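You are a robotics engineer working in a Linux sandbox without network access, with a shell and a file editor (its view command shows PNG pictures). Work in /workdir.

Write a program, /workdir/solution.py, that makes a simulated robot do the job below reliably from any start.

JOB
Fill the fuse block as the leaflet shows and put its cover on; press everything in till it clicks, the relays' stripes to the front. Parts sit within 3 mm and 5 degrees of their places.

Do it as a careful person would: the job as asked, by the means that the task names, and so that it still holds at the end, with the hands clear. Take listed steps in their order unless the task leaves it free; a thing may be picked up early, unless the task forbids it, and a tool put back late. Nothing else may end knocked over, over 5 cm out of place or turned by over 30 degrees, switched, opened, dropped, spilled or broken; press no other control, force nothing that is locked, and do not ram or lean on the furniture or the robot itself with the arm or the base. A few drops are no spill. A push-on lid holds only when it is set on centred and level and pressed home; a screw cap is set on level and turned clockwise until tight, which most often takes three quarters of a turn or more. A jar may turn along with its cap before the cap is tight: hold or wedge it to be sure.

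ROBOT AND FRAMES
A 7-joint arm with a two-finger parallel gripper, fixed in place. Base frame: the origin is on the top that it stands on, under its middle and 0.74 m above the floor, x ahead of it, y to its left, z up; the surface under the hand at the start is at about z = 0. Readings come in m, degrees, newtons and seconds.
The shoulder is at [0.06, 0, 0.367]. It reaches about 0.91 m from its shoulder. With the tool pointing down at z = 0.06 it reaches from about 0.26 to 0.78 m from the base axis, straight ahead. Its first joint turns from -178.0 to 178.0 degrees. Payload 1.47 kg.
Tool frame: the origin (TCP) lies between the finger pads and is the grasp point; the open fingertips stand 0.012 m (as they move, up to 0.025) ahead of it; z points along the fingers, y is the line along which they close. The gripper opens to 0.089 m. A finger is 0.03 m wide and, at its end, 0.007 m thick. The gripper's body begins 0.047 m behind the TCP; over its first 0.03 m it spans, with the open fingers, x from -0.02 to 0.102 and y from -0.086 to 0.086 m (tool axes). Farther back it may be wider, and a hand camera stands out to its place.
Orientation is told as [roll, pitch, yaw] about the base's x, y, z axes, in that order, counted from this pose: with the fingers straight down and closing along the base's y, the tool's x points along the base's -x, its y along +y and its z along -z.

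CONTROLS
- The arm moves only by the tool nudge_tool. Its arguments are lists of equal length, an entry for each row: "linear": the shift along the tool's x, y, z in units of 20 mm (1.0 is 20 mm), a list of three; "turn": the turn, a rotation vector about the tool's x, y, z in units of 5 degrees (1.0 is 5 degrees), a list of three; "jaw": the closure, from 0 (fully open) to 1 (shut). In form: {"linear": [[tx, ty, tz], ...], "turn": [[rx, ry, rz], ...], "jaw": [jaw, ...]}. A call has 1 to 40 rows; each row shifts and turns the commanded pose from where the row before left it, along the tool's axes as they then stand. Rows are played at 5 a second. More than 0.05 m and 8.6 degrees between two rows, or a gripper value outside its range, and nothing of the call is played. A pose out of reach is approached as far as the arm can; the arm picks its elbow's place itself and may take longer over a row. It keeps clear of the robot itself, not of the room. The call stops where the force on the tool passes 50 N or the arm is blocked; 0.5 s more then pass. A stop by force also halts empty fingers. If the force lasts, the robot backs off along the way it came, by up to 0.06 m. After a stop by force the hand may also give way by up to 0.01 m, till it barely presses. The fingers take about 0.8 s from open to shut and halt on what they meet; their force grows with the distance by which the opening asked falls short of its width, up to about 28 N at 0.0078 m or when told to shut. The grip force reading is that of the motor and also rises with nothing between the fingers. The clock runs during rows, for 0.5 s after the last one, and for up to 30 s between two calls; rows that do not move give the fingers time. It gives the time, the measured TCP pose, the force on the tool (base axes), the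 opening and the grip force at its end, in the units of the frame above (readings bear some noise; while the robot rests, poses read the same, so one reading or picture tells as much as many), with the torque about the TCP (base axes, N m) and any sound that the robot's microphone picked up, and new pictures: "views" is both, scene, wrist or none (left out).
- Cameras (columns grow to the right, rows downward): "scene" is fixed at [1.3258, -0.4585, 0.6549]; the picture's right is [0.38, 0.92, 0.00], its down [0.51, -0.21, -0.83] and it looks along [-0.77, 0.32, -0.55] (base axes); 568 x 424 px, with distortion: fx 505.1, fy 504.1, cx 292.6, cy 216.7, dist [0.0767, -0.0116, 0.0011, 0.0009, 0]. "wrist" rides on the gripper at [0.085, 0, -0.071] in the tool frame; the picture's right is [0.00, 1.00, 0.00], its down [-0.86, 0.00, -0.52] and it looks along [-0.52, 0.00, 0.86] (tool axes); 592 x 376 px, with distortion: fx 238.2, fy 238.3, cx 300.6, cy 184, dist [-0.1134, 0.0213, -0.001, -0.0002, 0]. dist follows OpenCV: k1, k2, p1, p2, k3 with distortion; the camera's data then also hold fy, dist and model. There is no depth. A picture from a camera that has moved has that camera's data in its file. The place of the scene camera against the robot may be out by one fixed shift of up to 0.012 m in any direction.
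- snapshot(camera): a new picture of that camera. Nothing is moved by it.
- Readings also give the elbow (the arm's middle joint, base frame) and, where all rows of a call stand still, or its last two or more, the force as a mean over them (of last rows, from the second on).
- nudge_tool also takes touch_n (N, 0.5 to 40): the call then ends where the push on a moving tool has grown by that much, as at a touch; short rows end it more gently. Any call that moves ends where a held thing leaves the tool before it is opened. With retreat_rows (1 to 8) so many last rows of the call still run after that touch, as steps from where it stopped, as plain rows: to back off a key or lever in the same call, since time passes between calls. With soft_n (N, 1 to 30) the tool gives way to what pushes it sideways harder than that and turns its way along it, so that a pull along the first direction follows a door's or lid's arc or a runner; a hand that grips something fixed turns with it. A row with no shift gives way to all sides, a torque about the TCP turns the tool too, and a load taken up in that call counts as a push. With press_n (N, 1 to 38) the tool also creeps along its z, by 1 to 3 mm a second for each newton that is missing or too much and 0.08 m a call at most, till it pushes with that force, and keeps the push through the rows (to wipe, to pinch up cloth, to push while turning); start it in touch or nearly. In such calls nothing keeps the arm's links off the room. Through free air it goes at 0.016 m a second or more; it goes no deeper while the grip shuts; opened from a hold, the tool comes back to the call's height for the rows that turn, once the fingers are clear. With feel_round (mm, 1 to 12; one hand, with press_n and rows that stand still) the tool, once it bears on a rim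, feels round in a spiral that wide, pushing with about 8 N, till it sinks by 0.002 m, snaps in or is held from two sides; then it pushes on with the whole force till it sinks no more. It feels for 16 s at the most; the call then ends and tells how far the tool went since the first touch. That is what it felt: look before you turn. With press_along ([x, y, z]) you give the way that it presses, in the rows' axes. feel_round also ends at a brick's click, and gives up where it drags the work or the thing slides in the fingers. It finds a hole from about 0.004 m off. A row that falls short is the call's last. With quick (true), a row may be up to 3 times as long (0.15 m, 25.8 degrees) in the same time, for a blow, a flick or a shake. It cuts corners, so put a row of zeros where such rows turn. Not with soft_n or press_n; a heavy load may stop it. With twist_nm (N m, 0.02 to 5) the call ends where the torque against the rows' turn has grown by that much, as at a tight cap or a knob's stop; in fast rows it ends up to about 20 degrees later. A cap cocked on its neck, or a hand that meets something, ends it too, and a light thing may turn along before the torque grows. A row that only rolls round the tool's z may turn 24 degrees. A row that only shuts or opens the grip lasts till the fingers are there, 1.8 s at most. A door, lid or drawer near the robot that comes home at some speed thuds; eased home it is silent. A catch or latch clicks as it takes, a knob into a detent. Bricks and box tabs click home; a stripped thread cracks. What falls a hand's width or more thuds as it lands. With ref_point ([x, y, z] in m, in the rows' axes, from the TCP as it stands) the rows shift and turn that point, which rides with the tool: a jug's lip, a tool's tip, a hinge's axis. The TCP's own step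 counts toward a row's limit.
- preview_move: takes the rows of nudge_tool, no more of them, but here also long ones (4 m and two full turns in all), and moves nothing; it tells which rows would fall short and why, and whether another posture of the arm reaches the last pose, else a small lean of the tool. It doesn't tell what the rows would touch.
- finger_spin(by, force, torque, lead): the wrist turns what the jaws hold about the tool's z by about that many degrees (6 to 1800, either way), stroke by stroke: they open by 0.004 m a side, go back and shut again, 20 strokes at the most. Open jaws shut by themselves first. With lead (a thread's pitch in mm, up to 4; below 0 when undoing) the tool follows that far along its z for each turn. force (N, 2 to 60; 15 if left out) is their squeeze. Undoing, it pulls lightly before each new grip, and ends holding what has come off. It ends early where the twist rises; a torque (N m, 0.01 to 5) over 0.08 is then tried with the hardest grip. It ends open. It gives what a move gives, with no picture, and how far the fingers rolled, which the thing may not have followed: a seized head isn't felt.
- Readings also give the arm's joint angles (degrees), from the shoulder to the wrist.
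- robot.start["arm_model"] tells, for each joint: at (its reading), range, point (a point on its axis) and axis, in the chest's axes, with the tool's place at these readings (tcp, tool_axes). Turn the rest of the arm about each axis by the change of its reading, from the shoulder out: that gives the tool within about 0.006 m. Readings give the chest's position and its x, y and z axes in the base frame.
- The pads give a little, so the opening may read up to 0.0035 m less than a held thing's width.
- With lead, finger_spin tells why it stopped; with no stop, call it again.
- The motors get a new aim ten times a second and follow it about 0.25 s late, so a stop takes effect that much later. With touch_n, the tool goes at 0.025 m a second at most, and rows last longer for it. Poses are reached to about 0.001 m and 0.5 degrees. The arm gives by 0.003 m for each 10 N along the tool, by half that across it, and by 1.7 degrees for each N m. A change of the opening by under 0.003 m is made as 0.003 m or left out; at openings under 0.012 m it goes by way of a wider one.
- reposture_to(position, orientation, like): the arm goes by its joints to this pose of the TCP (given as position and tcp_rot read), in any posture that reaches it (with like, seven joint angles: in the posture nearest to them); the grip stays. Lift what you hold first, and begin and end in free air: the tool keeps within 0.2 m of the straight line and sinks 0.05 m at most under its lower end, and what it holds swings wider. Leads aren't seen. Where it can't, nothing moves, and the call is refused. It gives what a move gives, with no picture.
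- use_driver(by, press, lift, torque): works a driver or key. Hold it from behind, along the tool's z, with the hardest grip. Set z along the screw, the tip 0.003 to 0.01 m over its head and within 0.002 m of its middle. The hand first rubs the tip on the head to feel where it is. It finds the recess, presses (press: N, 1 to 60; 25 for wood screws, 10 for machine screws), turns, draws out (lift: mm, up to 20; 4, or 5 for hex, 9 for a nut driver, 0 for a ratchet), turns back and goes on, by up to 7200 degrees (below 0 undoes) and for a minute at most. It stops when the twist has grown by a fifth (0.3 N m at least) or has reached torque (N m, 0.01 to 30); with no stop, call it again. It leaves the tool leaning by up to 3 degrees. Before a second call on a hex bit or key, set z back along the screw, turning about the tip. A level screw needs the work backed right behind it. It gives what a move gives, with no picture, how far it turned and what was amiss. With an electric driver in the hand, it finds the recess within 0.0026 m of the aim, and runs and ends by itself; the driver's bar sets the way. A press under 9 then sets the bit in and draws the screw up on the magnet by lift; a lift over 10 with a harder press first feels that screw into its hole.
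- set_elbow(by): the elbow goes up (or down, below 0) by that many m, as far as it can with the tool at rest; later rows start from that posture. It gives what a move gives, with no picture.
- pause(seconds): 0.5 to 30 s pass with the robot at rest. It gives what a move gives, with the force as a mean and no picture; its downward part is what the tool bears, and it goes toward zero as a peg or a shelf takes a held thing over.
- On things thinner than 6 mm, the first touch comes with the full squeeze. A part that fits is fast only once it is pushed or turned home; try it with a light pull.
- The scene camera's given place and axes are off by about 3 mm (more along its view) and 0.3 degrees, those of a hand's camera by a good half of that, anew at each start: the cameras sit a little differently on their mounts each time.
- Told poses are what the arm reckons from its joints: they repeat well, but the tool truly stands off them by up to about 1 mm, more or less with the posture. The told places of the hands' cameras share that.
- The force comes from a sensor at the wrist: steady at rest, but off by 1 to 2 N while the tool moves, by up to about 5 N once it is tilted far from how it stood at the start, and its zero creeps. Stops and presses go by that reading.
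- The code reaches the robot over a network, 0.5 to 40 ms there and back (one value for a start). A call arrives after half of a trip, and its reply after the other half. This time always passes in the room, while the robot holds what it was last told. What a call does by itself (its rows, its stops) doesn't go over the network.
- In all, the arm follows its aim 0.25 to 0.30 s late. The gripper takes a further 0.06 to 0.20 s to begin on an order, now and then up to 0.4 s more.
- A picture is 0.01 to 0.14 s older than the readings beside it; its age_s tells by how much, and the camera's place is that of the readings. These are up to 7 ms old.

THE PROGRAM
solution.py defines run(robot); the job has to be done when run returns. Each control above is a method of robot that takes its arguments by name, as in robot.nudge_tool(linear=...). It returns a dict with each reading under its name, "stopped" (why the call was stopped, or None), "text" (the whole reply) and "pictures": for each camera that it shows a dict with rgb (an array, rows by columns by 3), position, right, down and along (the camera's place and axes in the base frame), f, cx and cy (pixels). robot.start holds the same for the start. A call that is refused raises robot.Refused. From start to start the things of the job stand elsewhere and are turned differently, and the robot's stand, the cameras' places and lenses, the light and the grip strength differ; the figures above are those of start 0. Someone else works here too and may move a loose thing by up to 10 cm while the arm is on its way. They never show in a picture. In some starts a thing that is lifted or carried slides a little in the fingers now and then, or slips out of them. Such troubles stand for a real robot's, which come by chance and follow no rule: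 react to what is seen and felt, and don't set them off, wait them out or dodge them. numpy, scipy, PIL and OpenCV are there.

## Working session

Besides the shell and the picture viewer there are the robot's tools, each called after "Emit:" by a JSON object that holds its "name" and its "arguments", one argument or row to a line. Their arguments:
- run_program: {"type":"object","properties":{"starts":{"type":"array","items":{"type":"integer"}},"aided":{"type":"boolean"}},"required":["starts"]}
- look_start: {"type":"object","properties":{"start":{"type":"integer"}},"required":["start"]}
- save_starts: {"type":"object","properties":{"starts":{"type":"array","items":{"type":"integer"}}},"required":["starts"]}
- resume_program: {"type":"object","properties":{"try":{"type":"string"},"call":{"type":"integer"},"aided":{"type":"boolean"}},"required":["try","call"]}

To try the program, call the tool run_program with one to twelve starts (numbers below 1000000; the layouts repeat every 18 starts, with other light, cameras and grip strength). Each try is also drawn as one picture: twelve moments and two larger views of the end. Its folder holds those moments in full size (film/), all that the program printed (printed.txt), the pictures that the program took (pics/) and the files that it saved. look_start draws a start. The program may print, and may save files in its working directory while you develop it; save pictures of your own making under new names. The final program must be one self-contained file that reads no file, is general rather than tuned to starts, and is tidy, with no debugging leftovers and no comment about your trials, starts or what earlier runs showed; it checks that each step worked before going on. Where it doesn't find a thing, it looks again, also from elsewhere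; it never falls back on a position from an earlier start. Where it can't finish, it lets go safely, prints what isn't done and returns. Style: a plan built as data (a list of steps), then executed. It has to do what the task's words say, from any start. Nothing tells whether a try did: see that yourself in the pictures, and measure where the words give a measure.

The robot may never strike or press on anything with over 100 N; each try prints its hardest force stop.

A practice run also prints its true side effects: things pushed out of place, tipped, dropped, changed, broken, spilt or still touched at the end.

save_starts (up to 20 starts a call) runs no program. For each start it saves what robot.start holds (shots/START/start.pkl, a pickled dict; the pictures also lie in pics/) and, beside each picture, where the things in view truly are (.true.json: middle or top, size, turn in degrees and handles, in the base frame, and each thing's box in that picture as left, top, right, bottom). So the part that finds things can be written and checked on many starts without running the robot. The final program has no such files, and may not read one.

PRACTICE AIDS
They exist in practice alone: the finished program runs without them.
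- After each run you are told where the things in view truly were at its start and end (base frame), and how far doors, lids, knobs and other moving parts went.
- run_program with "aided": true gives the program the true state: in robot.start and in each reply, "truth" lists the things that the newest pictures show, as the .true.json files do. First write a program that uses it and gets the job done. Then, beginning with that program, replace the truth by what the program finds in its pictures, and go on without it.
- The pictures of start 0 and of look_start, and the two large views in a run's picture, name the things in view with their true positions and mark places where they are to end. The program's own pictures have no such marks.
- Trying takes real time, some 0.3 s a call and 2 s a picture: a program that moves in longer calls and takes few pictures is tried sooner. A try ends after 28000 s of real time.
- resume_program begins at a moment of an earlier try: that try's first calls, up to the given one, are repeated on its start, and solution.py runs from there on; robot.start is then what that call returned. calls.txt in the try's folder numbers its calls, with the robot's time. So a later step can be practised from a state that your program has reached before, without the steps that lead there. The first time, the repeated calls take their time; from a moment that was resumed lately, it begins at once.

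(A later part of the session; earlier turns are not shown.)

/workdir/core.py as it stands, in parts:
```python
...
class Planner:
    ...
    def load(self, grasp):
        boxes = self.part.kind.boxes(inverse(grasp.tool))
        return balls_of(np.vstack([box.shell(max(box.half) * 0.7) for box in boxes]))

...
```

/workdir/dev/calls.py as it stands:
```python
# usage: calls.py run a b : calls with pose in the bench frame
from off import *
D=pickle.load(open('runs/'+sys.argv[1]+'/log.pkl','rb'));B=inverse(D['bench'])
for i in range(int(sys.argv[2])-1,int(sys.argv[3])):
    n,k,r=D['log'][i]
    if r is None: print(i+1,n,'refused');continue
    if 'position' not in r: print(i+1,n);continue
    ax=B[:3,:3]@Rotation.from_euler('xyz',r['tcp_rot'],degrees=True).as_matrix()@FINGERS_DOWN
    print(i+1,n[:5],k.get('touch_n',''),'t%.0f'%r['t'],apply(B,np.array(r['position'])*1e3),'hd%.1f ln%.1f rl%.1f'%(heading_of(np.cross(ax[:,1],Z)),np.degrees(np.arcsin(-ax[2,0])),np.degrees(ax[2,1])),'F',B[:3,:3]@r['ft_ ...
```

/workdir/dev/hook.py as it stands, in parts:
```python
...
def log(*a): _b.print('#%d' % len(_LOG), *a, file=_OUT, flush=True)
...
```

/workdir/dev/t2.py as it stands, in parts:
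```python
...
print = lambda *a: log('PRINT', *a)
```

```bash
cd /workdir && for s in 12 17; do echo == $s; grep -v "inhand\|there True\|stands_in True\|  press \|  down\|recover None\|REFUSED" runs/014_start$s/out.txt | cut -c1-130 | awk '/peck/{printf "%s ", $5; p=1; next} {if(p){print ""; p=0}; print}' | sed -n 4,200p; done
```

```text
== 12
#27 inspect True grey lying [ 119.3 -158.8   13.9] err [-0.3 -0.5  0. ]
#35 pick w28/28.0 lean -50 final False goal standing d [0.  1.2 0.4]
#50 inspect True grey standing [  21.1 -239.8   23.4] err [ 0.  -0.5  0. ]
#57 pick w28/28.0 lean -0 final True goal standing d [0.  0.1 0.5]
5.7 
#82 fit R1 DONE t=122
#85 inspect True purple standing [175.   92.   30.5] err [-0.4 -0.9  0.1]
#92 pick w28/28.0 lean -0 final True goal standing d [-0.   0.1  0.2]
8.4 8.1 8.6 11.1 8.5 10.8 10.8 10.9 11.0 11.0 10.7 10.7 10.7 10.8 10.9 10.9 10.6 
#162 TROUBLE the purple relay did not find its slots
#173 inspect True purple standing [  20.2 -240.    23.4] err [-1.2 -0.6  0. ]
#180 pick w28/28.0 lean -0 final True goal standing d [0.  0.1 0.5]
8.4 8.4 11.3 10.3 11.0 11.2 11.0 11.0 10.9 10.9 10.8 10.9 10.9 10.8 10.6 10.4 10.5 
#249 TROUBLE the purple relay did not find its slots
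#260 inspect True purple standing [  20.6 -239.6   23.4] err [ 0.2 -1.   0. ]
#267 pick w28/28.0 lean -0 final True goal standing d [ 0.  -0.2  0.6]
8.5 8.1 10.9 8.1 11.1 10.8 10.9 10.9 11.0 11.0 10.8 10.8 10.6 10.6 10.4 10.6 10.3 
#339 TROUBLE the purple relay did not find its slots
#350 inspect True purple standing [  20.  -240.1   23.4] err [-0.3 -0.3  0. ]
#357 pick w28/28.0 lean -0 final True goal standing d [0.  0.1 0. ]
8.2 8.3 10.6 10.9 10.8 8.0 
#405 fit R2 DONE t=544
#408 inspect True black standing [175.   30.   30.5] err [-0.4 -0.8  0.1]
#415 pick w28/28.0 lean -0 final True goal standing d [-0.   0.1  0.7]
5.4 
#438 fit R3 DONE t=587
#441 inspect True green lying [-189.6 -215.8    4.4] err [ 0.2 -0.1  0.5]
#449 pick w29/29.2 lean -55 final True goal standing d [0.  0.5 0.5]
7.5 
#478 fit F1 DONE t=643
#481 inspect True blue lying [ 35.  135.2   4.4] err [ 0.5 -0.6  0.5]
#489 pick w29/29.2 lean 0 final False goal lying d [ 0.   0.7 -0.3]
#500 inspect True blue lying [  18.5 -240.8    4.4] err [-0.2 -0.4  0.5]
#508 pick w29/29.2 lean -55 final True goal standing d [0.  0.4 0.2]
7.4 
#535 fit F2 DONE t=733
#538 inspect True yellow lying [ 84.8 105.    4.4] err [-0.1 -0.9  0.5]
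#545 pick w29/29.2 lean -0 final False goal lying d [ 0.   1.1 -0.6]
#556 inspect True yellow lying [  18.9 -240.1    4.4] err [-0.5  0.2  0.5]
#564 pick w29/29.2 lean -55 final True goal standing d [0.  0.7 0.7]
5.1 
#589 fit F3 DONE t=814
#592 inspect True orange lying [-41.  109.7   4.4] err [-0.2 -0.6  0.5]
#600 pick w29/29.2 lean -0 final False goal lying d [-0.   0.8 -1.1]
#611 inspect True orange lying [  19.5 -240.2    4.4] err [-0.6 -0.4  0.5]
#619 pick w29/29.2 lean -55 final True goal standing d [0.  0.5 0.8]
8.9 
#635 stands_in False
#635 TROUBLE the orange fuse does not stand in its socket
#640 inspect True orange lying [ 60.5 -25.7  35.1] LEAN err [ 0.4 -0.4  1.2]
#647 TROUBLE the orange fuse was not gripped
#653 inspect True orange lying [ 59.8 -23.7  34.4] LEAN err [ 0.3 -0.5 -0.7]
#653 TROUBLE the orange fuse cannot be got at
#658 inspect True orange lying [ 59.5 -24.1  34.5] LEAN err [-0.1 -0.2 -0.6]
#665 pick w29/29.6 lean 11 final False goal lying d [ 0.  -0.   0.4]
#676 inspect True orange lying [  19.9 -239.9    4.4] err [-1.  -0.8  0.5]
#686 pick w29/29.2 lean -55 final True goal standing d [0.  0.7 0.7]
9.0 
#704 stands_in False
#704 TROUBLE the orange fuse does not stand in its socket
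#709 inspect True orange lying [ 60.4 -23.8  35.4] LEAN err [ 0.3 -0.4  1.6]
#716 TROUBLE the orange fuse was not gripped
#722 inspect True orange lying [ 61.7 -23.6  34.3] LEAN err [ 0.4 -0.5 -0.7]
#722 TROUBLE the orange fuse cannot be got at
#727 inspect True orange lying [ 61.4 -23.8  34.5] LEAN err [ 0.2 -0.1 -0.6]
#734 pick w29/29.6 lean -9 final False goal lying d [0.  0.5 0.6]
#744 inspect True orange lying [  19.9 -240.4    4.4] err [-1.1 -0.1  0.5]
#752 pick w29/29.2 lean -55 final True goal standing d [-0.   0.6  1.5]
9.0 
#770 stands_in False
#770 TROUBLE the orange fuse does not stand in its socket
#775 inspect True orange lying [ 60.8 -30.5  35.2] LEAN err [-0.6 -0.5 -1. ]
#782 pick w29/29.2 lean 12 final False goal lying d [ 0.  -0.4 -0.1]
#793 inspect True orange lying [  19.9 -240.8    4.4] err [-0.6 -0.3  0.5]
#801 pick w29/29.2 lean -55 final False goal standing d [0.  0.8 1.5]
-10.3 
#814 inspect True orange standing [-184.   -36.1   28.8] err [-1.  -0.7  0.5]
#818   there False clar 0.68 share 0.16
#819 TROUBLE the orange fuse is no longer where it was
#823 inspect True orange standing [-184.   -36.1   28.8] err [-1.  -0.7  0.5]
#827   there False clar 0.66 share 0.13
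#828 TROUBLE the orange fuse is no longer where it was
#832 inspect True orange standing [-184.   -36.1   28.8] err [-1.  -0.7  0.5]
#836   there False clar 0.65 share 0.14
#837 TROUBLE the orange fuse is no longer where it was
#841 inspect True orange standing [-184.   -36.1   28.8] err [-1.  -0.7  0.5]
#845   there False clar 0.68 share 0.13
#846 TROUBLE the orange fuse is no longer where it was
#847 PRINT Stopped: the orange fuse is no longer where it was. Not done: fit the fuse in F4, fit the fuse in F5, fit the fuse in F
#850 END 1206.9
== 17
#28 inspect True grey standing [175.  -32.   30.5] err [-1.8  0.8  0. ]
#35 pick w28/28.0 lean 15 final True goal standing d [ 0.  -0.3  0.3]
10.7 10.7 5.5 
#64 fit R1 DONE t=94
#67 inspect True purple standing [175.   92.   30.5] err [-1.8  0.   0. ]
#69 swing off 27.216182352404605 None [ -9.3  -0.3  24.4 165.4   0.5  14.9  15. ] [17.8, -0.2, -2.8, 165.3, 0.0, 15.0, 15.3]
#74 pick w28/28.0 lean -0 final True goal standing d [ 0.  -0.3  0.4]
10.8 10.9 8.4 10.6 10.6 10.7 10.7 10.5 10.7 10.5 10.7 10.5 10.3 10.3 10.4 10.4 10.2 
#144 TROUBLE the purple relay did not find its slots
#155 inspect True purple standing [-120.2 -301.1   23.5] err [0.1 1.8 0. ]
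#162 pick w28/28.0 lean -0 final True goal standing d [0.  0.4 0.5]
7.3 
#189 fit R2 DONE t=254
#192 inspect True black standing [175.   30.   30.5] err [-1.8  0.4  0. ]
#199 pick w28/28.0 lean 15 final True goal standing d [ 0.  -0.6 -0.1]
7.6 
#226 fit R3 DONE t=303
#229 inspect True green lying [-190.8 -194.6    4.4] err [-0.   1.7  0.5]
#238 pick w29/29.3 lean -55 final True goal standing d [0.  0.6 0.6]
12.9 12.8 8.6 
#261 stands_in False
#261 TROUBLE the green fuse does not stand in its socket
#266 inspect True green lying [-61.  -23.3  38.6] LEAN err [0.7 1.9 3.4]
#270   there False clar 0.34 share 0.28
#271 TROUBLE the green fuse is no longer where it was
#277 inspect True green lying [-59.4 -24.2  36.1] LEAN err [-0.2  0.2  0.9]
#284 pick w29/29.5 lean -8 final False goal lying d [ 0.  -0.3  0.5]
#296 inspect True green lying [-139.8 -179.9    4.4] err [-0.1  1.5  0.5]
#304 pick w29/29.3 lean -55 final True goal standing d [0.  0.6 0.1]
13.0 12.9 9.0 
#325 stands_in False
#325 TROUBLE the green fuse does not stand in its socket
#328 inspect False green standing [-60.7  -7.6  47.7] err [19.1  1.4  6.4]
#330 inspect True green lying [-286.7  170.4    4.4] err [0.6 1.  0.5]
#335   there False clar 0.24 share 0.00
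#336 TROUBLE the green fuse is no longer where it was
#341 inspect False green lying [-286.7  170.4    4.4] err [-62.4  17.    0.5]
#343 inspect True green lying [-270.   233.7    4.4] err [ 1.1 -0.3  0.5]
#350 drag [-286.   233.6    4.4]
#353 inspect True green lying [-284.4  232.6    4.4] err [-0.8  1.1  0.5]
#361 TROUBLE the green fuse was not gripped
#365 inspect True green lying [-278.8  233.7    4.4] err [-0.1  0.5  0.5]
#372 drag [-292.5  240.2    4.4]
#375 inspect True green lying [-291.4  239.9    4.4] err [0.3 1.1 0.5]
#383 pick w29/29.3 lean 0 final False goal lying d [0.  0.8 0.9]
#394 inspect True green lying [-140.2 -179.2    4.4] err [-1.5 -0.1  0.5]
#402 pick w29/29.3 lean -55 final True goal standing d [ 0.   0.8 -1.1]
12.8 12.9 11.2 12.7 11.0 12.5 12.6 12.8 12.3 12.5 12.5 12.7 12.4 12.7 12.7 12.6 12.4 
#469 TROUBLE the green fuse did not find its slots
#484 inspect True green lying [-141.6 -179.9    2.7] LEAN err [-0.1  1.3 -0.2]
#491 pick w29/29.5 lean 10 final False goal lying d [-0.   0.5  1.1]
#502 inspect True green lying [-222.  -279.5    4.4] err [-1.5  0.   0.5]
#509 pick w29/29.3 lean -48 final True goal standing d [ 0.   0.4 -2.3]
13.3 13.2 7.4 
#543 fit F1 DONE t=777
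#546 inspect True blue lying [-197.1  136.5    4.4] err [0.2 1.8 0.5]
#554 pick w29/29.3 lean -20 final False goal lying d [ 0.  -0.4 -2.8]
#565 inspect True blue lying [-219.6 -280.7    4.4] err [-1.1  1.7  0.5]
#573 pick w29/29.3 lean -55 final True goal standing d [0.  0.4 0.3]
13.2 13.1 9.5 
#596 stands_in False
#596 TROUBLE the blue fuse does not stand in its socket
#601 inspect True blue lying [-21.7 -22.9  37.9] LEAN err [0.8 1.3 2.3]
#605   there False clar 0.27 share 0.26
#606 TROUBLE the blue fuse is no longer where it was
#612 inspect True blue lying [-20.  -24.5  35.7] LEAN err [-0.8 -0.3  0.4]
#612 TROUBLE the blue fuse cannot be got at
#617 inspect True blue lying [-21.  -23.6  33.6] LEAN err [0.2 0.5 0.6]
#624 TROUBLE the blue fuse was not gripped
#630 inspect True blue lying [-20.8 -24.1  34.6] LEAN err [ 0.6  0.5 -0.5]
#630 TROUBLE the blue fuse cannot be got at
#635 inspect True blue lying [-21.7 -23.5  37. ] LEAN err [1.1 1.3 1.6]
#639   there False clar 0.33 share 0.33
#640 TROUBLE the blue fuse is no longer where it was
#646 inspect True blue lying [-20.3 -25.3  38.3] LEAN err [-0.6 -0.1  2.9]
#653 TROUBLE the blue fuse was not gripped
#659 inspect True blue lying [ -6.5 -22.5  35. ] LEAN err [-1.   0.8  0.8]
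#668 pick w29/30.0 lean 16 final False goal lying d [0.  0.1 0.1]
#682 inspect True blue lying [-221.  -278.3    4.4] err [-0.1  1.5  0.5]
#683 TROUBLE the arm found no way
#687 inspect True blue lying [-221.3 -278.3    4.4] err [-0.1  1.7  0.5]
#688 TROUBLE the arm found no way
#692 inspect True blue lying [-221.1 -278.3    4.4] err [-0.1  1.5  0.5]
#693 TROUBLE the arm found no way
#697 inspect True blue lying [-221.1 -278.     4.4] err [0.2 1.5 0.5]
#698 TROUBLE the arm found no way
#702 inspect True blue lying [-221.1 -278.2    4.4] err [-0.1  1.6  0.5]
#703 TROUBLE the arm found no way
#707 inspect True blue lying [-221.1 -278.3    4.4] err [-0.1  1.5  0.5]
#708 TROUBLE the arm found no way
#712 inspect True blue lying [-221.1 -278.     4.4] err [0.2 1.5 0.5]
#713 TROUBLE the arm found no way
#714 PRINT Stopped: the arm found no way. Not done: fit the fuse in F2, fit the fuse in F3, fit the fuse in F4, fit the fuse in F5
#717 END 1029.8
```

```bash
cd /workdir && for s in 0 5 7 12 13 17; do echo == $s; grep "  press \|DONE" runs/014_start$s/out.txt | cut -c1-260 | awk '/press/{l=$0; next} {print $3, l}' | sed 's/#[0-9]*  *press//' ; done; cat > dev/stops.py <<'E'
from off import *
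for run in sys.argv[1:]:
    D=pickle.load(open('runs/'+run+'/log.pkl','rb'))
    for i,(n,k,r) in enumerate(D['log']):
        if r and r.get('stopped') and not ('touch' in str(r['stopped'])[:60] and k.get('touch_n')): print(run,i+1,n,k.get('touch_n'),str(r['stopped'])[:110])
E
cd dev; cd ..; PYTHONPATH=dev:. python3 dev/stops.py 014_start5 014_start12 014_start17 | head -30
```

```text
== 0
R1  57.9/1 57.8/4 57.7/8 57.4/12 56.9/15 54.1/13 52.4/14* 52.7/1
R2  58.4/0 58.4/4 58.3/8 57.9/11 57.7/13 57.3/17 56.8/19 56.4/22 52.6/17* 52.4/0
R3  59.9/0 59.9/3 59.9/6 59.4/9 57.8/10 57.6/13 57.7/16 57.3/19 56.7/21 56.4/24 56.1/26 52.4/22* 52.4/-0
F1  54.6/-0 54.5/4 54.4/9 54.3/13 53.7/16 53.3/18 52.8/21 49.2/16* 49.3/0
F2  55.5/-0 55.5/4 55.3/8 55.0/8 54.2/13 53.8/16 53.5/18 53.0/21 52.6/24 48.7/20* 49.1/-0
F3  56.1/0 56.0/3 55.3/6 55.0/8 54.9/12 54.6/13 53.9/17 53.4/19 53.1/23 52.6/26 48.9/20* 49.2/-0
F4  54.9/-1 54.8/3 54.7/6 54.7/9 54.4/12 54.2/14 53.5/16 53.0/20 49.4/16* 49.7/-1
F5  54.6/-1 54.5/3 54.4/8 54.3/11 53.8/14 53.4/16 52.8/19 49.4/14* 49.3/-0
== 5
R1  58.8/1 58.8/4 58.8/9 58.3/12 57.8/15 57.3/19 57.0/21 56.3/24 52.4/21* 52.6/0
R2  61.5/1 61.1/4 60.6/7 60.1/9 59.1/12 58.0/14 57.6/17 57.5/19 57.1/22 56.5/26 56.1/28 52.7/0* 52.6/1
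R3  58.3/1 58.3/4 58.3/8 58.2/11 57.9/13 57.5/15 57.0/18 56.7/20 52.7/17* 52.6/1
== 7
R1  61.8/0 61.5/4 60.7/6 60.1/10 58.8/11 58.4/15 58.0/18 57.2/22 56.8/24 53.0/19* 53.3/0
R2  58.6/1 58.6/4 58.6/8 58.4/12 58.1/15 57.6/18 54.0/15* 53.8/0
R3  58.9/0 58.9/4 58.9/8 58.8/11 58.2/14 57.8/16 57.3/19 53.1/14* 53.3/0
F1  57.0/0 56.9/6 55.8/8 55.3/11 54.8/14 54.0/18 53.6/20 50.3/16* 50.5/0
== 12
R1  58.9/1 58.8/5 58.8/8 58.6/11 58.3/14 57.9/16 57.6/20 57.1/22 53.0/19* 53.1/1
R2  62.1/0 62.1/3 61.6/6 60.9/8 60.0/11 58.8/11 58.5/14 58.3/16 58.0/20 57.6/22 57.3/24 56.9/27 53.2/2* 53.1/0
R3  58.5/0 58.5/3 58.5/7 58.4/9 58.1/11 57.7/13 57.2/16 53.3/13* 53.4/0
F1  57.2/0 57.1/4 56.2/6 55.7/9 55.5/11 55.1/15 54.6/18 54.2/21 53.7/24 53.4/26 49.6/22* 49.8/1
F2  56.9/1 56.8/4 56.1/7 55.8/9 55.2/13 55.0/14 54.6/18 54.2/22 53.9/24 53.4/26 49.6/21* 49.7/0
F3  55.1/1 55.0/4 55.0/8 55.0/10 54.9/14 54.4/16 54.0/18 53.5/21 49.6/16* 49.8/1
== 13
R1  62.0/0 61.2/3 60.7/6 59.9/9 59.4/11 58.2/12 58.0/16 57.3/18 56.9/22 56.6/24 56.2/28 52.7/24* 52.7/0
R2  58.7/0 58.7/4 58.9/7 58.8/10 58.1/12 57.7/15 57.5/18 56.9/21 56.6/23 52.6/19* 52.7/0
R3  58.5/1 58.5/3 58.4/6 58.2/9 57.8/11 57.4/13 56.6/16 53.9/14* 53.8/0
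F1  55.5/1 55.4/5 55.3/9 55.0/12 54.6/13 54.1/16 53.5/19 51.2/16 49.5/18* 49.8/1
== 17
R1  58.6/1 58.5/5 58.4/9 58.1/13 57.6/15 56.8/18 53.8/14* 53.7/0
R2  61.8/1 61.4/5 60.9/7 60.0/10 58.7/11 58.3/16 57.9/19 57.4/23 57.2/26 56.7/30 52.6/25* 52.8/-0
R3  61.8/0 61.3/4 60.7/6 59.9/11 58.6/12 58.3/14 57.8/18 57.3/22 56.8/26 52.8/1* 53.1/-0
F1  56.2/1 56.0/4 55.5/8 55.0/11 54.6/15 54.3/18 53.6/21 53.2/24 49.5/19* 49.5/0Traceback (most recent call last):
  File "/workdir/dev/stops.py", line 1, in <module>
    from off import *
  File "/workdir/dev/off.py", line 4, in <module>
    import vis
  File "/workdir/dev/vis.py", line 1, in <module>
    import numpy as np, cv2, json, pickle
ModuleNotFoundError: No module named 'cv2'
```

```bash
cd /workdir && python3 dev/stops.py 014_start5 014_start12 014_start17 | head -30; cat dev/h1.py; cat src/6_parts.py
```

```text
014_start5 38 nudge_tool 2.5 stopped in row 7: the force on the tool changed by as much as was asked; the commanded pose now lies on the ro
014_start5 58 nudge_tool 9 stopped in row 9: the force on the tool changed by as much as was asked; the commanded pose now lies on the ro
014_start5 65 nudge_tool 3 stopped in row 7: the force on the tool changed by as much as was asked; the commanded pose now lies on the ro
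014_start5 75 nudge_tool 2.5 stopped in row 6: the force on the tool changed by as much as was asked; the commanded pose now lies on the ro
014_start5 93 nudge_tool 9 stopped in row 8: the force on the tool changed by as much as was asked; the commanded pose now lies on the ro
014_start5 97 nudge_tool 9 stopped in row 6: the force on the tool changed by as much as was asked; the commanded pose now lies on the ro
014_start5 101 nudge_tool 9 stopped in row 6: the force on the tool changed by as much as was asked; the commanded pose now lies on the ro
014_start5 105 nudge_tool 9 stopped in row 6: the force on the tool changed by as much as was asked; the commanded pose now lies on the ro
014_start5 108 nudge_tool 9 stopped in row 6: the force on the tool changed by as much as was asked; the commanded pose now lies on the ro
014_start5 112 nudge_tool 9 stopped in row 6: the force on the tool changed by as much as was asked; the commanded pose now lies on the ro
014_start5 116 nudge_tool 9 stopped in row 6: the force on the tool changed by as much as was asked; the commanded pose now lies on the ro
014_start5 120 nudge_tool 9 stopped in row 6: the force on the tool changed by as much as was asked; the commanded pose now lies on the ro
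014_start5 124 nudge_tool 9 stopped in row 7: the force on the tool changed by as much as was asked; the commanded pose now lies on the ro
014_start5 128 nudge_tool 9 stopped in row 7: the force on the tool changed by as much as was asked; the commanded pose now lies on the ro
014_start5 132 nudge_tool 9 stopped in row 6: the force on the tool changed by as much as was asked; the commanded pose now lies on the ro
014_start5 136 nudge_tool 9 stopped in row 6: the force on the tool changed by as much as was asked; the commanded pose now lies on the ro
014_start5 139 nudge_tool 9 stopped in row 6: the force on the tool changed by as much as was asked; the commanded pose now lies on the ro
014_start5 143 nudge_tool 9 stopped in row 6: the force on the tool changed by as much as was asked; the commanded pose now lies on the ro
014_start5 147 nudge_tool 9 stopped in row 6: the force on the tool changed by as much as was asked; the commanded pose now lies on the ro
014_start5 151 nudge_tool 9 stopped in row 7: the force on the tool changed by as much as was asked; the commanded pose now lies on the ro
014_start5 155 nudge_tool 9 stopped in row 6: the force on the tool changed by as much as was asked; the commanded pose now lies on the ro
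014_start5 162 nudge_tool 2.5 stopped in row 8: the force on the tool changed by as much as was asked; the commanded pose now lies on the ro
014_start5 182 nudge_tool 9 stopped in row 9: the force on the tool changed by as much as was asked; the commanded pose now lies on the ro
014_start5 189 nudge_tool 3 stopped in row 6: the force on the tool changed by as much as was asked; the commanded pose now lies on the ro
014_start5 200 nudge_tool None stopped in row 2: the force on the tool passed its limit at 50 N (the readings are from after the stop); the c
014_start5 202 nudge_tool 2.5 stopped in row 7: the force on the tool changed by as much as was asked; the commanded pose now lies on the ro
014_start5 219 nudge_tool 9 stopped in row 9: the force on the tool changed by as much as was asked; the commanded pose now lies on the ro
014_start5 226 nudge_tool 3 stopped in row 7: the force on the tool changed by as much as was asked; the commanded pose now lies on the ro
014_start5 236 nudge_tool 2.5 stopped in row 6: the force on the tool changed by as much as was asked; the commanded pose now lies on the ro
014_start5 249 reposture_to None the held thing left the tool; the commanded pose is now the measured one
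# usage: h1.py run:n,n,n run:n ...  crops of pictures with the expected pose
from off import *
ims=[]
for a in sys.argv[1:]:
    r,ns=a.split(':');ns=list(map(int,ns.split(',')));D=load_run('runs/'+r,lambda e:e['n'] in ns)
    for p in D['pictures']:
        im=cv2.resize(u8(255*(p.rgb/255)**0.75),None,fx=2,fy=2,interpolation=cv2.INTER_CUBIC)
        if p.expected is not None:
            kind=KIND_OF[p.colour];c=p.project(p.expected[:3,3]);h=110 if kind is not COVER else 230
            b=draw(im.copy(),p,kind.boxes(p.expected),(255,0,255),2)
            cs,_=cv2.findContours(cv2.resize(np.uint8(p.hand),None,fx=2,fy=2),cv2.RETR_LIST,cv2.CHAIN_APPROX_SIMPLE);cv2.drawContours(b,cs,-1,(0,255,255),1)
            cut=lambda b:cv2.resize(cv2.getRectSubPix(b,(2*h,2*h),tuple(c*2)),(200,200),interpolation=cv2.INTER_AREA)
            ims.append(label(np.hstack([cut(im),cut(b)]),'%s #%d %s'%(r,p.n,p.tag)))
        else: ims.append(label(cv2.resize(u8(p),(400,254),interpolation=cv2.INTER_AREA),'%s #%d %s'%(r,p.n,p.tag)))
vis.save('v/a.png',vis.tile(ims,3))
# ---------------------------------------------------------------- seeing the parts

def box_edges(box, weight=1.0):
    """Rows of (start, end, two adjoining faces, weight). A face is its normal times its width beside the edge."""
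    half, rows = np.array(box.half), []
    for axis, a, b in itertools.product(range(3), (-1, 1), (-1, 1)):
        along, u, v = np.eye(3)[[axis, (axis + 1) % 3, (axis + 2) % 3]]
        middle = box.pose[:3, 3] + (a * u + b * v) * half
        rows.append(np.r_[middle - along * half, middle + along * half, 2 * a * u * (half @ v), 2 * b * v * (half @ u),
                          weight * np.sqrt(2 * half[axis])])
    return rows


def blade_edges(x, y, across, width, top, length):
    side, down, face = np.array(across) * width / 2, -Z * length, np.cross(across, Z) * width
    root = np.array([x, y, top])
    ends = [(root - side, root - side + down), (root + side, root + side + down), (root - side + down, root + side + down)]
    return [np.r_[a, b, face, -face, 0.7 * np.sqrt(np.linalg.norm(b - a))] for a, b in ends]


BODY_EDGES = {FUSE: np.array(box_edges(FUSE.body)), RELAY: np.array(box_edges(RELAY.body)),
              COVER: np.array(box_edges(COVER.body, 1.5) + box_edges(COVER.below))}
PIN_EDGES = {
    FUSE: np.vstack([blade_edges(x, 0, X, 8, -10.8, 12.7) for x in (-8.25, 8.25)]),
    RELAY: np.vstack([blade_edges(x, y, across, 6.3, -12.5, 11)
                      for x, y, across in ((-8.55, 0, Y), (8.55, 0, Y), (0, 8.55, X), (0, -7.6, Y))]),
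    COVER: np.zeros((0, 13))}
EDGE_SAMPLES = np.linspace(0.12, 0.88, 6)[:, None]


def edge_support(picture, kind, poses, pins=True, sigma=0.8):
    """For each pose: the weighted sum of the contrast along the part's visible edges, and the sum of the weights."""
    edges = np.vstack([BODY_EDGES[kind], PIN_EDGES[kind]]) if pins else BODY_EDGES[kind]
    points = edges[:, None, :3] + EDGE_SAMPLES * (edges[:, None, 3:6] - edges[:, None, :3])
    axes, places = poses[:, :3, :3], poses[:, :3, 3]
    sight = np.einsum('mji,mj->mi', axes, picture.eye - places)[:, None] - points.mean(1)
    facing = np.maximum((sight * edges[:, 6:9]).sum(2), (sight * edges[:, 9:12]).sum(2))
    weights = np.clip(facing * picture.focal[0] / (sight ** 2).sum(2) / 4, 0, 1) * edges[:, 12]
    pixels = picture.project((points.reshape(-1, 3) @ axes.transpose(0, 2, 1) + places[:, None]).reshape(-1, *points.shape))
    course = pixels[:, :, -1:] - pixels[:, :, :1]
    course /= np.linalg.norm(course, axis=3, keepdims=True) + 1e-6
    by_column, by_row = (lookup(gradient, pixels) for gradient in picture.gradients(sigma))
    across = by_column * course[..., 1:] - by_row * course[..., :1]
    valid = np.isfinite(across[..., 0])
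    if pins and kind is not COVER:
        first = len(BODY_EDGES[kind])
        bounds = (np.array([-1, 1])[:, None, None, None, None] * (kind.half + 0.5) - points[first:]) / (sight[:, first:, None] + 1e-9)
        valid[:, first:] &= np.maximum(bounds.min(0).max(3), 0) > bounds.max(0).min(3)
    halves = np.where(valid[..., None], across, 0).reshape(*weights.shape, 2, 3, 3).sum(3)
    counts = valid.reshape(*weights.shape, 2, 3).sum(3)
    contrast = np.linalg.norm(halves, axis=3) / np.maximum(counts, 1) * (sigma + 0.7) / 1.5
    weights = weights[..., None] * counts / 6
    return (weights * contrast / (contrast + 0.07)).sum((1, 2)), weights.sum((1, 2))


def colour_share(picture, colour, poses):
    """For each pose: the share of points just within the body's edges that show its colour."""
    kind = KIND_OF[colour]
    edges = BODY_EDGES[kind][:12]
    points = (edges[:, None, :3] + EDGE_SAMPLES * (edges[:, None, 3:6] - edges[:, None, :3])).reshape(-1, 3)
    points *= 1 - 1.0 / kind.half
    shares = lookup(picture.shares[colour], picture.project(points @ poses[:, :3, :3].transpose(0, 2, 1) + poses[:, None, :3, 3]))
    return np.nan_to_num(shares, nan=0.7).mean(1)


def evidence(pictures, colour, poses, **options):
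    """Grows with each edge that is seen; falls with each that is missing, and where the colour is."""
    total = 0.0
    for picture in pictures:
        support, weight = edge_support(picture, KIND_OF[colour], poses, **options)
        total += support - 0.3 * weight
        if colour in picture.shares:
            total += (15 if colour == 'grey' else 35) * (colour_share(picture, colour, poses) - 1)
    return total


def clarity(picture, kind, pose):
    """The mean contrast (0 to 1) along the body's edges."""
    support, weight = edge_support(picture, kind, pose[None], pins=False)
    return float(support[0] / max(weight[0], 8))


def varied(pose, changes, axes=np.eye(3)):
    """Copies of a pose, shifted and turned about its origin; changes are given along the axes."""
    poses = np.tile(pose, (len(changes), 1, 1))
    poses[:, :3, 3] += changes[:, :3] @ axes.T
    poses[:, :3, :3] = Rotation.from_rotvec(np.radians(changes[:, 3:]) @ axes.T).as_matrix() @ pose[:3, :3]
    return poses


def climb(merit, pose, doubt, axes=np.eye(3), rounds=6, count=70):
    """Improves a pose within the doubt (three shifts, three turns) by sampling: (merit, pose)."""
    random, doubt = np.random.default_rng(0), np.array(doubt, float)
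    mean, spread = np.zeros(6), np.diag(doubt ** 2)
    for _ in range(rounds):
        changes = np.vstack([mean, random.multivariate_normal(mean, spread, count)]) * (doubt > 0)
        costs = 0.1 * ((changes / (doubt + 1e-9)) ** 2).sum(1) - merit(varied(pose, changes, axes))
        best = changes[np.argsort(costs)[:count // 7]]
        mean, spread = best.mean(0), 0.75 * np.cov(best.T) + 0.25 * spread
    pose = varied(pose, mean[None], axes)
    return float(merit(pose)[0]), pose[0]


def refine(pictures, colour, pose, doubt, pins=True, **options):
    return climb(lambda poses: evidence(pictures, colour, poses, pins=pins), pose, doubt, **options)


def top_match(picture, colour, pose):
    """How well (up to 1) the picture shows a relay's stripe and lettering where the pose puts them."""
    step, half = 0.5, np.array([12.5, 13])
    seen = picture.flatten(pose @ level(0, 0, RELAY.half[2]), half + 1.5, step, picture.rgb[..., 1])
    if np.isnan(seen).any():
        return 0.0
    stripe = stencil([(0, -10.3, 22.4, 4.2)], half, step)
    lettering = stencil([(0, 8.1, 15, 5.6), (0, -0.6, 16, 5.6)], half, step)
    template = 0.6 * stripe - lettering if colour == 'grey' else stripe + 0.5 * lettering
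    return float(cv2.matchTemplate(seen, blur(template, 1.5), cv2.TM_CCOEFF_NORMED).max())


def ground_z(world, place):
    """The height of whatever fixed thing lies under a place."""
    local = apply(inverse(world.bench), place)[:2]
    return max([0.0] + [2 * box.half[2] for box in FIXTURES
                        if box is not TABS and (np.abs(local - box.pose[:2, 3]) < box.half[:2]).all()])


def racked(world, picture, kind, pixel):
    """The pose of a part that is seen at a pixel, if that is one of the holders' places for it."""
    origin, places = {RELAY: (world.bench, RELAY_RACK), FUSE: (world.holder, HOLDER_SLOTS), COVER: (None, [])}[kind]
    for x, y in places:
        pose = origin @ level(x, y, HOLDER_Z + kind.half[2])
        if np.linalg.norm(picture.hit(pixel, pose[2, 3] + 3)[:2] - pose[:2, 3]) < 12:
            return pose
    return None


def resting_guesses(world, picture, kind, pixel):
    """Ways in which a part that is seen at a pixel may rest; their yaw is still open."""
    guesses = []
    for axes in {FUSE: [LYING], RELAY: [LYING, np.eye(3), INVERTED], COVER: [np.eye(3)]}[kind]:
        height = kind.resting_z(axes)
        for ground in (0.0, HOLDER_Z, 32.0):
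            place = picture.hit(pixel, ground + height + 0.3 * kind.half @ np.abs(axes[2])) * (1, 1, 0)
            if abs(ground_z(world, place) - ground) < 5 or ground == 0:
                guesses.append(frame(place + Z * (ground + height), axes))
    return guesses


def fit_part(pictures, colour, guesses):
    """The best of the guesses in every direction: (its lead over any other way of resting, pose)."""
    fits, shifts = [], np.arange(-7.5, 8, 2.5)
    for guess in guesses:
        span = 90 if KIND_OF[colour] is RELAY and rest_of(guess) != 'lying' else 180
        for first in range(0, span, 45):
            poses = varied(guess, grid(shifts, shifts, (0,), (0,), (0,), np.arange(first, first + 45, 7.5)))
            rough = poses[evidence(pictures, colour, poses, pins=False, sigma=1.6).argmax()]
            _, pose = refine(pictures, colour, rough, (1.5, 1.5, 0, 0, 0, 5), pins=False, rounds=4)
            fits += directions(pictures, colour, pose)
    fits.sort(key=lambda fit: -fit[0])
    others = [merit for merit, pose in fits if np.linalg.norm(turn_between(pose, fits[0][1])) > 40]
    return fits[0][0] - max(others, default=0.0), fits[0][1]


def directions(pictures, colour, pose):
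    """(evidence, pose) for each way round in which a body with this outline may be meant."""
    kind = KIND_OF[colour]
    if rest_of(pose) == 'lying':
        rolls = range(0, 360, 90) if kind is RELAY else (0,)
        return [(evidence(pictures, colour, np.array([turned @ level(0, 0, 0, roll) for roll in rolls])).max(), turned)
                for turned in (pose, pose @ frame(axes=rot(1, 180)))]
    merit = evidence(pictures, colour, pose[None], pins=False)[0]
    if kind is not RELAY or rest_of(pose) == 'inverted':
        return [(merit, pose)]
    return [(merit + 20 * sum(max(top_match(picture, colour, turned) - 0.5, -0.1) for picture in pictures), turned)
            for turned in (pose @ level(0, 0, 0, turn) for turn in range(0, 360, 90))]


def colour_masks(picture, world):
    """For each colour of a part, the pixels that show it on or over the table."""
    rgb = blur(picture.rgb / world.white, 0.7)
    hue, saturation, value = np.moveaxis(cv2.cvtColor(rgb, cv2.COLOR_RGB2HSV), -1, 0)
    table = picture.covered([WORK_TOP.at(world.bench)])
    seated = [box for part in world.parts if part.seated for box in part.boxes()]
    free = table & ~picture.hand & ~picture.covered(world.furniture() + seated, 3)
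    block = picture.covered([box.at(world.bench) for box in BLOCK + COLLARS + [TABS]], 2)
    wood = picture.covered([box.at(world.bench) for box in (FUSE_HOLDER, RELAY_HOLDER)], 2)
    bare = free & ~block & ~wood
    if bare.sum() < 500:
        return {}, free
    tone, tint = np.median(value[bare]), np.median(saturation[bare])
    vivid = saturation * (value + 10) / tone
    masks = {colour: (hue_distance(hue, colour) < 26) & (saturation > 0.17) & (vivid > 0.13) for colour in ('green', 'blue', 'purple')}
    masks['blue'] &= saturation > 0.35
    masks['red'] = (hue_distance(hue, 'red') < 12) & (saturation > 0.17) & (vivid > 0.15)
    warm = (vivid > tint + 0.17) & (~wood | (saturation > 0.8) & (value > 0.8 * tone))
    masks['orange'], masks['yellow'] = warm & (hue > 10) & (hue < 36), warm & (hue >= 36) & (hue < 66)
    masks['black'] = (value < 0.3 * tone) & (saturation < 0.4) & ~block
    blueness = blur(np.log((rgb[..., 2] + 10) / (rgb[..., :2].mean(2) + 10)), 1.2)
    bare &= (saturation < tint + 0.15) & (value > 0.5 * tone)
    around = blur(blueness * bare, 30) / (blur(bare, 30) + 1e-6)
    masks['grey'] = (blueness > around + 0.4 * tint) & (blueness < 0.2) & (saturation < 0.2) & (value > 0.35 * tone) & ~block
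    picture.shares = {colour: np.where(picture.hand, np.float32('nan'), blur(masks[colour], 0.8)) for colour in (*HUES, 'grey')}
    return {colour: mask & free for colour, mask in masks.items()}, free


def blobs(picture, masks, free):
    """(colour, middle pixel) of each patch that is seen whole and has about the size of a part."""
    found, rim = [], cv2.dilate(np.uint8(np.pad(~free, 1, constant_values=True)), np.ones((3, 3)))[1:-1, 1:-1] > 0
    for colour, mask in masks.items():
        mask = cv2.morphologyEx(np.uint8(mask), cv2.MORPH_CLOSE, np.ones((5, 5) if colour == 'black' else (3, 3)))
        mask = cv2.morphologyEx(mask, cv2.MORPH_OPEN, np.ones((5, 5) if colour == 'grey' else (3, 3)))
        count, labels, stats, middles = cv2.connectedComponentsWithStats(mask)
        cut = np.bincount(labels[rim], minlength=count)
        for area, pixel, border in zip(stats[1:, cv2.CC_STAT_AREA], middles[1:], cut[1:]):
            corner, right, down = picture.hit(pixel + np.array([(0, 0), (1, 0), (0, 1)]), 20)
            sight = corner - picture.eye
            size = area * abs(np.cross(right - corner, down - corner) @ sight) / np.linalg.norm(sight)
            if (np.linalg.norm(sight) < min(520, -2 * sight[2]) and border < 0.7 * np.sqrt(area)
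                    and 200 < size < (1100 if KIND_OF[colour] is FUSE else 1900)):
                found.append((colour, pixel))
    return found


def convincing(picture, colour, pose):
    """Whether a picture shows a part of that colour at that pose."""
    kind = KIND_OF[colour]
    if colour in ('grey', 'black') and rest_of(pose) == 'standing':
        return top_match(picture, colour, pose) > 0.5
    share = colour_share(picture, colour, pose[None])[0] if colour in picture.shares else None
    if share is None:
        return clarity(picture, kind, pose) > (0.55 if kind is COVER else 0.62)
    return clarity(picture, kind, pose) > 0.5 and share > (0.5 if colour == 'grey' else 0.4)


def recognise(world, picture, colour, pixel):
    """The part that a patch of colour belongs to, or None. The cover is known by its black handle."""
    slot = racked(world, picture, KIND_OF[colour], pixel)
    for name in ('clear', colour) if colour == 'black' and slot is None else (colour,):
        if slot is None:
            pose = fit_part([picture], name, resting_guesses(world, picture, KIND_OF[name], pixel))[1]
        else:
            pose = max(directions([picture], name, slot), key=lambda fit: fit[0])[1]
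        part = Part(name, pose, np.linalg.norm(picture.eye - pose[:3, 3]))
        if convincing(picture, name, pose) and Obstacles(world.fixtures()).gap(part.shell()) > (-13 if slot is not None else -7):
            return part
    return None


def in_plain_view(world, picture, free, part):
    pixels = np.round(picture.project(part.kind.body.at(part.pose).corners(6))).astype(int)
    sight = picture.eye - part.place
    if (pixels < 0).any() or (pixels >= free.shape[::-1]).any() or np.linalg.norm(sight) > min(450, 1.5 * sight[2]):
        return False
    line = balls_of(np.linspace(part.place + Z * 5, picture.eye, 60))
    return free[pixels[:, 1], pixels[:, 0]].all() and Obstacles(world.boxes(without=part)).gap(line) > 0


def observe(world, picture):
    """Brings the list of loose parts up to date with a picture."""
    masks, free = colour_masks(picture, world)
    unseen = [part for part in world.parts if not part.seated]
    for colour, pixel in blobs(picture, masks, free):
        seen = recognise(world, picture, colour, pixel)
        if seen is None:
            continue
        known = next((part for part in world.parts if part.colour == seen.colour and apart(part.pose, seen.pose) < 20), None)
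        if known is None:
            world.parts.append(seen)
        elif known in unseen:
            unseen.remove(known)
            known.sightings += 1
            if seen.range < known.range or apart(known.pose, seen.pose) > 8 and seen.range < 300:
                known.pose, known.range, known.leaning = seen.pose, seen.range, False
    for part in unseen:
        if masks and in_plain_view(world, picture, free, part):
            pose = refine([picture], part.colour, part.pose, (1, 1, 0, 0, 0, 2), rounds=3)[1]
            if part.sightings < 2 or clarity(picture, part.kind, pose) < 0.58:
                world.parts.remove(part)
    covers = Obstacles([part.boxes()[1] for part in world.parts if part.kind is COVER] + [TABLE])
    world.parts[:] = [part for part in world.parts if part.seated or part.kind is COVER or covers.gap(balls_of([part.place])) > 0]


def measure(world, pictures, part):
    """Fits a part to close pictures, and tells whether the way it rests is beyond doubt."""
    pixel = pictures[0].project(part.place)
    slot = racked(world, pictures[0], part.kind, pixel)
    if slot is not None:
        fits = sorted(directions(pictures, part.colour, slot), key=lambda fit: -fit[0])
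        part.pose, part.leaning = fits[0][1], False
        return True
    lead, pose = fit_part(pictures, part.colour, resting_guesses(world, pictures[0], part.kind, pixel))
    merit, part.pose = refine(pictures, part.colour, pose, (0.7, 0.7, 0, 0, 0, 1.5), pins=part.kind is FUSE)
    crowded = Obstacles(world.boxes(without=part)).gap(part.shell()) < 3
    part.leaning, part.range = bool(part.place[2] > 20 and rest_of(part.pose) == 'lying'), 0.0
    if crowded and len(pictures) > 1 and part.kind is not COVER:
        tilted, pose = max((refine(pictures, part.colour, moved(part.pose, Z * rise), (1.5, 1.5, 2, 10, 10, 4), rounds=9, count=140)
                            for rise in (0, 3, 7)), key=lambda fit: fit[0])
        if tilted > merit + 2 and (pose[2, 3] > part.place[2] + 1.5 or np.linalg.norm(turn_between(part.pose, pose)) > 8):
            part.pose, part.leaning = pose, True
    return lead > 2.5 and not crowded


def still_there(picture, colour, pose):
    """A lenient check for a part that stands between the fingers and is partly hidden by them."""
    if colour in picture.shares and colour != 'grey':
        return colour_share(picture, colour, pose[None])[0] > 0.35
    return clarity(picture, KIND_OF[colour], pose) > 0.4


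def squeezed(tool, planned):
    """The tool's pose in the part's frame once the fingers have centred the part and laid it along their pads."""
    across = planned[:3, 1]
    axes = Rotation.align_vectors([across], [tool[:3, 1]])[0].as_matrix() @ tool[:3, :3]
    return frame(tool[:3, 3] + across * (across @ (planned[:3, 3] - tool[:3, 3])), axes)


def edge_field(picture, sigma):
    """For each pixel a vector at twice the angle of the edge there, of length 1 where that is sharp."""
    u, v = picture.gradients(sigma)
    return np.dstack([(u * u - v * v).sum(2), 2 * (u * v).sum(2)]) / ((u * u + v * v).sum(2, keepdims=True) + 0.004 / sigma)


class Likeness:
    """How a part looked just before it was gripped. It tells whether the part has slid since."""

    def __init__(self, picture, kind, pose):
        eye, points = apply(inverse(pose), picture.eye), []
        for box in (kind.body, kind.below) if kind is FUSE else (kind.body,):
            half = np.array(box.half) + 0.6
            local = Box(np.eye(4), half).shell(0.7)
            facing = (np.abs(local) > 0.999 * half) & (np.sign(local) * (eye - box.pose[:3, 3] - local) > 25)
            points.append(local[facing.any(1)] + box.pose[:3, 3])
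        self.points = np.random.default_rng(0).permutation(np.vstack(points))
        self.fields = {sigma: lookup(edge_field(picture, sigma), picture.project(apply(pose, self.points))) for sigma in (0.8, 2)}

    def match(self, picture, sigma, count):
        """A function that gives, for poses, the agreement (up to 100) of the picture with this look."""
        points, then, field = self.points[:count], self.fields[sigma][:count], edge_field(picture, sigma)

        def merit(poses):
            now = lookup(field, picture.project(points @ poses[:, :3, :3].transpose(0, 2, 1) + poses[:, None, :3, 3]))
            sums = [np.nansum(product + 0 * now * then, axis=(1, 2)) for product in (now * then, now ** 2, then ** 2)]
            return 100 * sums[0] / (np.sqrt(sums[1] * sums[2]) + 0.005 * count)
        return merit

    def locate(self, picture, expected):
        """Where the held part is: as expected, unless it has plainly slid along the pads."""
        axes, shifts = picture.tool[:3, :3], np.arange(-9, 10, 1.5)
        poses = varied(expected, grid(shifts, (0,), shifts, (0,), range(-21, 22, 7), (0,)), axes)
        starts = [expected, *poses[np.argsort(-self.match(picture, 2, 600)(poses))[:2]]]
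        fine = self.match(picture, 0.8, 2500)
        held, _ = climb(fine, expected, (0.15, 0.3, 0.15, 0, 0.3, 0), axes, rounds=2)
        slid, pose = max((climb(fine, start, (1, 0.3, 1, 0, 3, 0), axes) for start in starts), key=lambda fit: fit[0])
        self.last = held, slid, pose
        return pose if slid > max(held + 10, 40) else expected

Traceback (most recent call last):
  File "/workdir/dev/stops.py", line 5, in <module>
    if r and r.get('stopped') and not ('touch' in str(r['stopped'])[:60] and k.get('touch_n')): print(run,i+1,n,k.get('touch_n'),str(r['stopped'])[:110])
                                                                                                ~~~~~^^^^^^^^^^^^^^^^^^^^^^^^^^^^^^^^^^^^^^^^^^^^^^^^^^^^
BrokenPipeError: [Errno 32] Broken pipe
```

```bash
cd /workdir && sed -i "s/not ('touch' in str(r\['stopped'\])\[:60\] and k.get('touch_n'))/'as was asked' not in str(r['stopped'])/" dev/stops.py && python3 dev/stops.py 014_start5 014_start12 014_start17 014_start0 014_start7 014_start13| cut -c1-120; python3 dev/calls.py 014_start5 197 201 60;  python3 dev/calls.py 014_start0 505 515 40; python3 dev/h1.py 014_start0:322,334,512,451,453,569 014_start12:818 014_start5:246,248,284,290 014_start17:335
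```

```text
014_start5 200 nudge_tool None stopped in row 2: the force on the tool passed its limit at 50 N (the readings are from a
014_start5 249 reposture_to None the held thing left the tool; the commanded pose is now the measured one
014_start5 417 nudge_tool None stopped in row 1: the force on the tool passed its limit at 50 N (the readings are from a
014_start5 431 nudge_tool 14 stopped in row 2: the force on the tool passed its limit at 60 N (the readings are from aft
014_start5 443 nudge_tool None stopped in row 3: the held thing left the tool; the commanded pose is now the measured on
014_start12 402 nudge_tool None stopped in row 2: the force on the tool passed its limit at 50 N (the readings are from 
014_start17 223 nudge_tool None stopped in row 2: the force on the tool passed its limit at 50 N (the readings are from 
014_start17 622 nudge_tool None stopped in row 2: the force on the tool passed its limit at 50 N (the readings are from 
014_start17 651 nudge_tool None stopped in row 2: the force on the tool passed its limit at 50 N (the readings are from 
014_start7 235 nudge_tool None stopped in row 2: the held thing left the tool; the commanded pose is now the measured on
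014_start13 557 nudge_tool None stopped in row 2: the held thing left the tool; the commanded pose is now the measured o
197 nudge  t283 [ 0.7 36.7 81.7] hd-90.1 ln0.2 rl0.7 F [-1.1 -0.6 22.2] w0.0  
198 nudge  t284 [ 0.7 36.4 81.1] hd-90.1 ln0.1 rl0.8 F [-1.8 -0.2 26.3] w0.0  
199 nudge  t285 [ 0.3 36.3 80.7] hd-90.1 ln0.1 rl0.9 F [-1.4 -0.4 27.8] w0.0  
200 nudge  t286 [-1.6 36.6 77.3] hd-90.0 ln-0.0 rl0.5 F [ 0.  -0.2  0.2] w0.0 stopped in row 2: the force on the tool passed its limit at  snap
201 nudge  t287 [ 1.6 35.7 81.2] hd-90.0 ln-0.0 rl0.7 F [ 0.2 -0.5  0.3] w0.0  
505 repos  t737 [-314.8  125.9  164.1] hd-179.7 ln21.8 rl0.3 F [ 0.2  0.6 -1. ] w46.8  
506 repos  t739 [-66.5 106.2 149.9] hd158.7 ln-21.5 rl-7.6 F [ 0.4 -0.9 -0.5] w46.8  
507 repos  t741 [ -95.8 -101.   167.9] hd120.3 ln-19.0 rl8.8 F [ 0.5 -0.1 -0.7] w46.8  
508 repos  t743 [-300.8  121.1  148.3] hd170.1 ln35.0 rl0.2 F [ 0.4  1.  -0.8] w46.8  
509 repos  t744 [-299.9  120.9   87.9] hd170.1 ln35.1 rl-0.2 F [ 0.2  0.8 -0.8] w46.8  
510 nudge 6 t747 [-340.   127.8   31.3] hd170.0 ln34.9 rl-0.2 F [ 0.4  0.5 -1. ] w46.8  
511 snapshot
512 nudge  t749 [-339.8  127.8   31.5] hd170.2 ln35.0 rl0.1 F [0.3 0.9 0.4] w21.6  
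513 nudge  t750 [-339.8  127.8   31.5] hd170.2 ln35.0 rl0.1 F [ 0.5  0.6 -0.8] w47.5  
514 nudge  t752 [-300.3  121.1   88.6] hd170.1 ln35.0 rl0.1 F [ 0.5  0.7 -1.1] w47.5  
515 nudge  t753 [-300.3  121.1  105.5] hd170.1 ln35.0 rl0.1 F [ 0.5  0.5 -0.7] w47.5  
```

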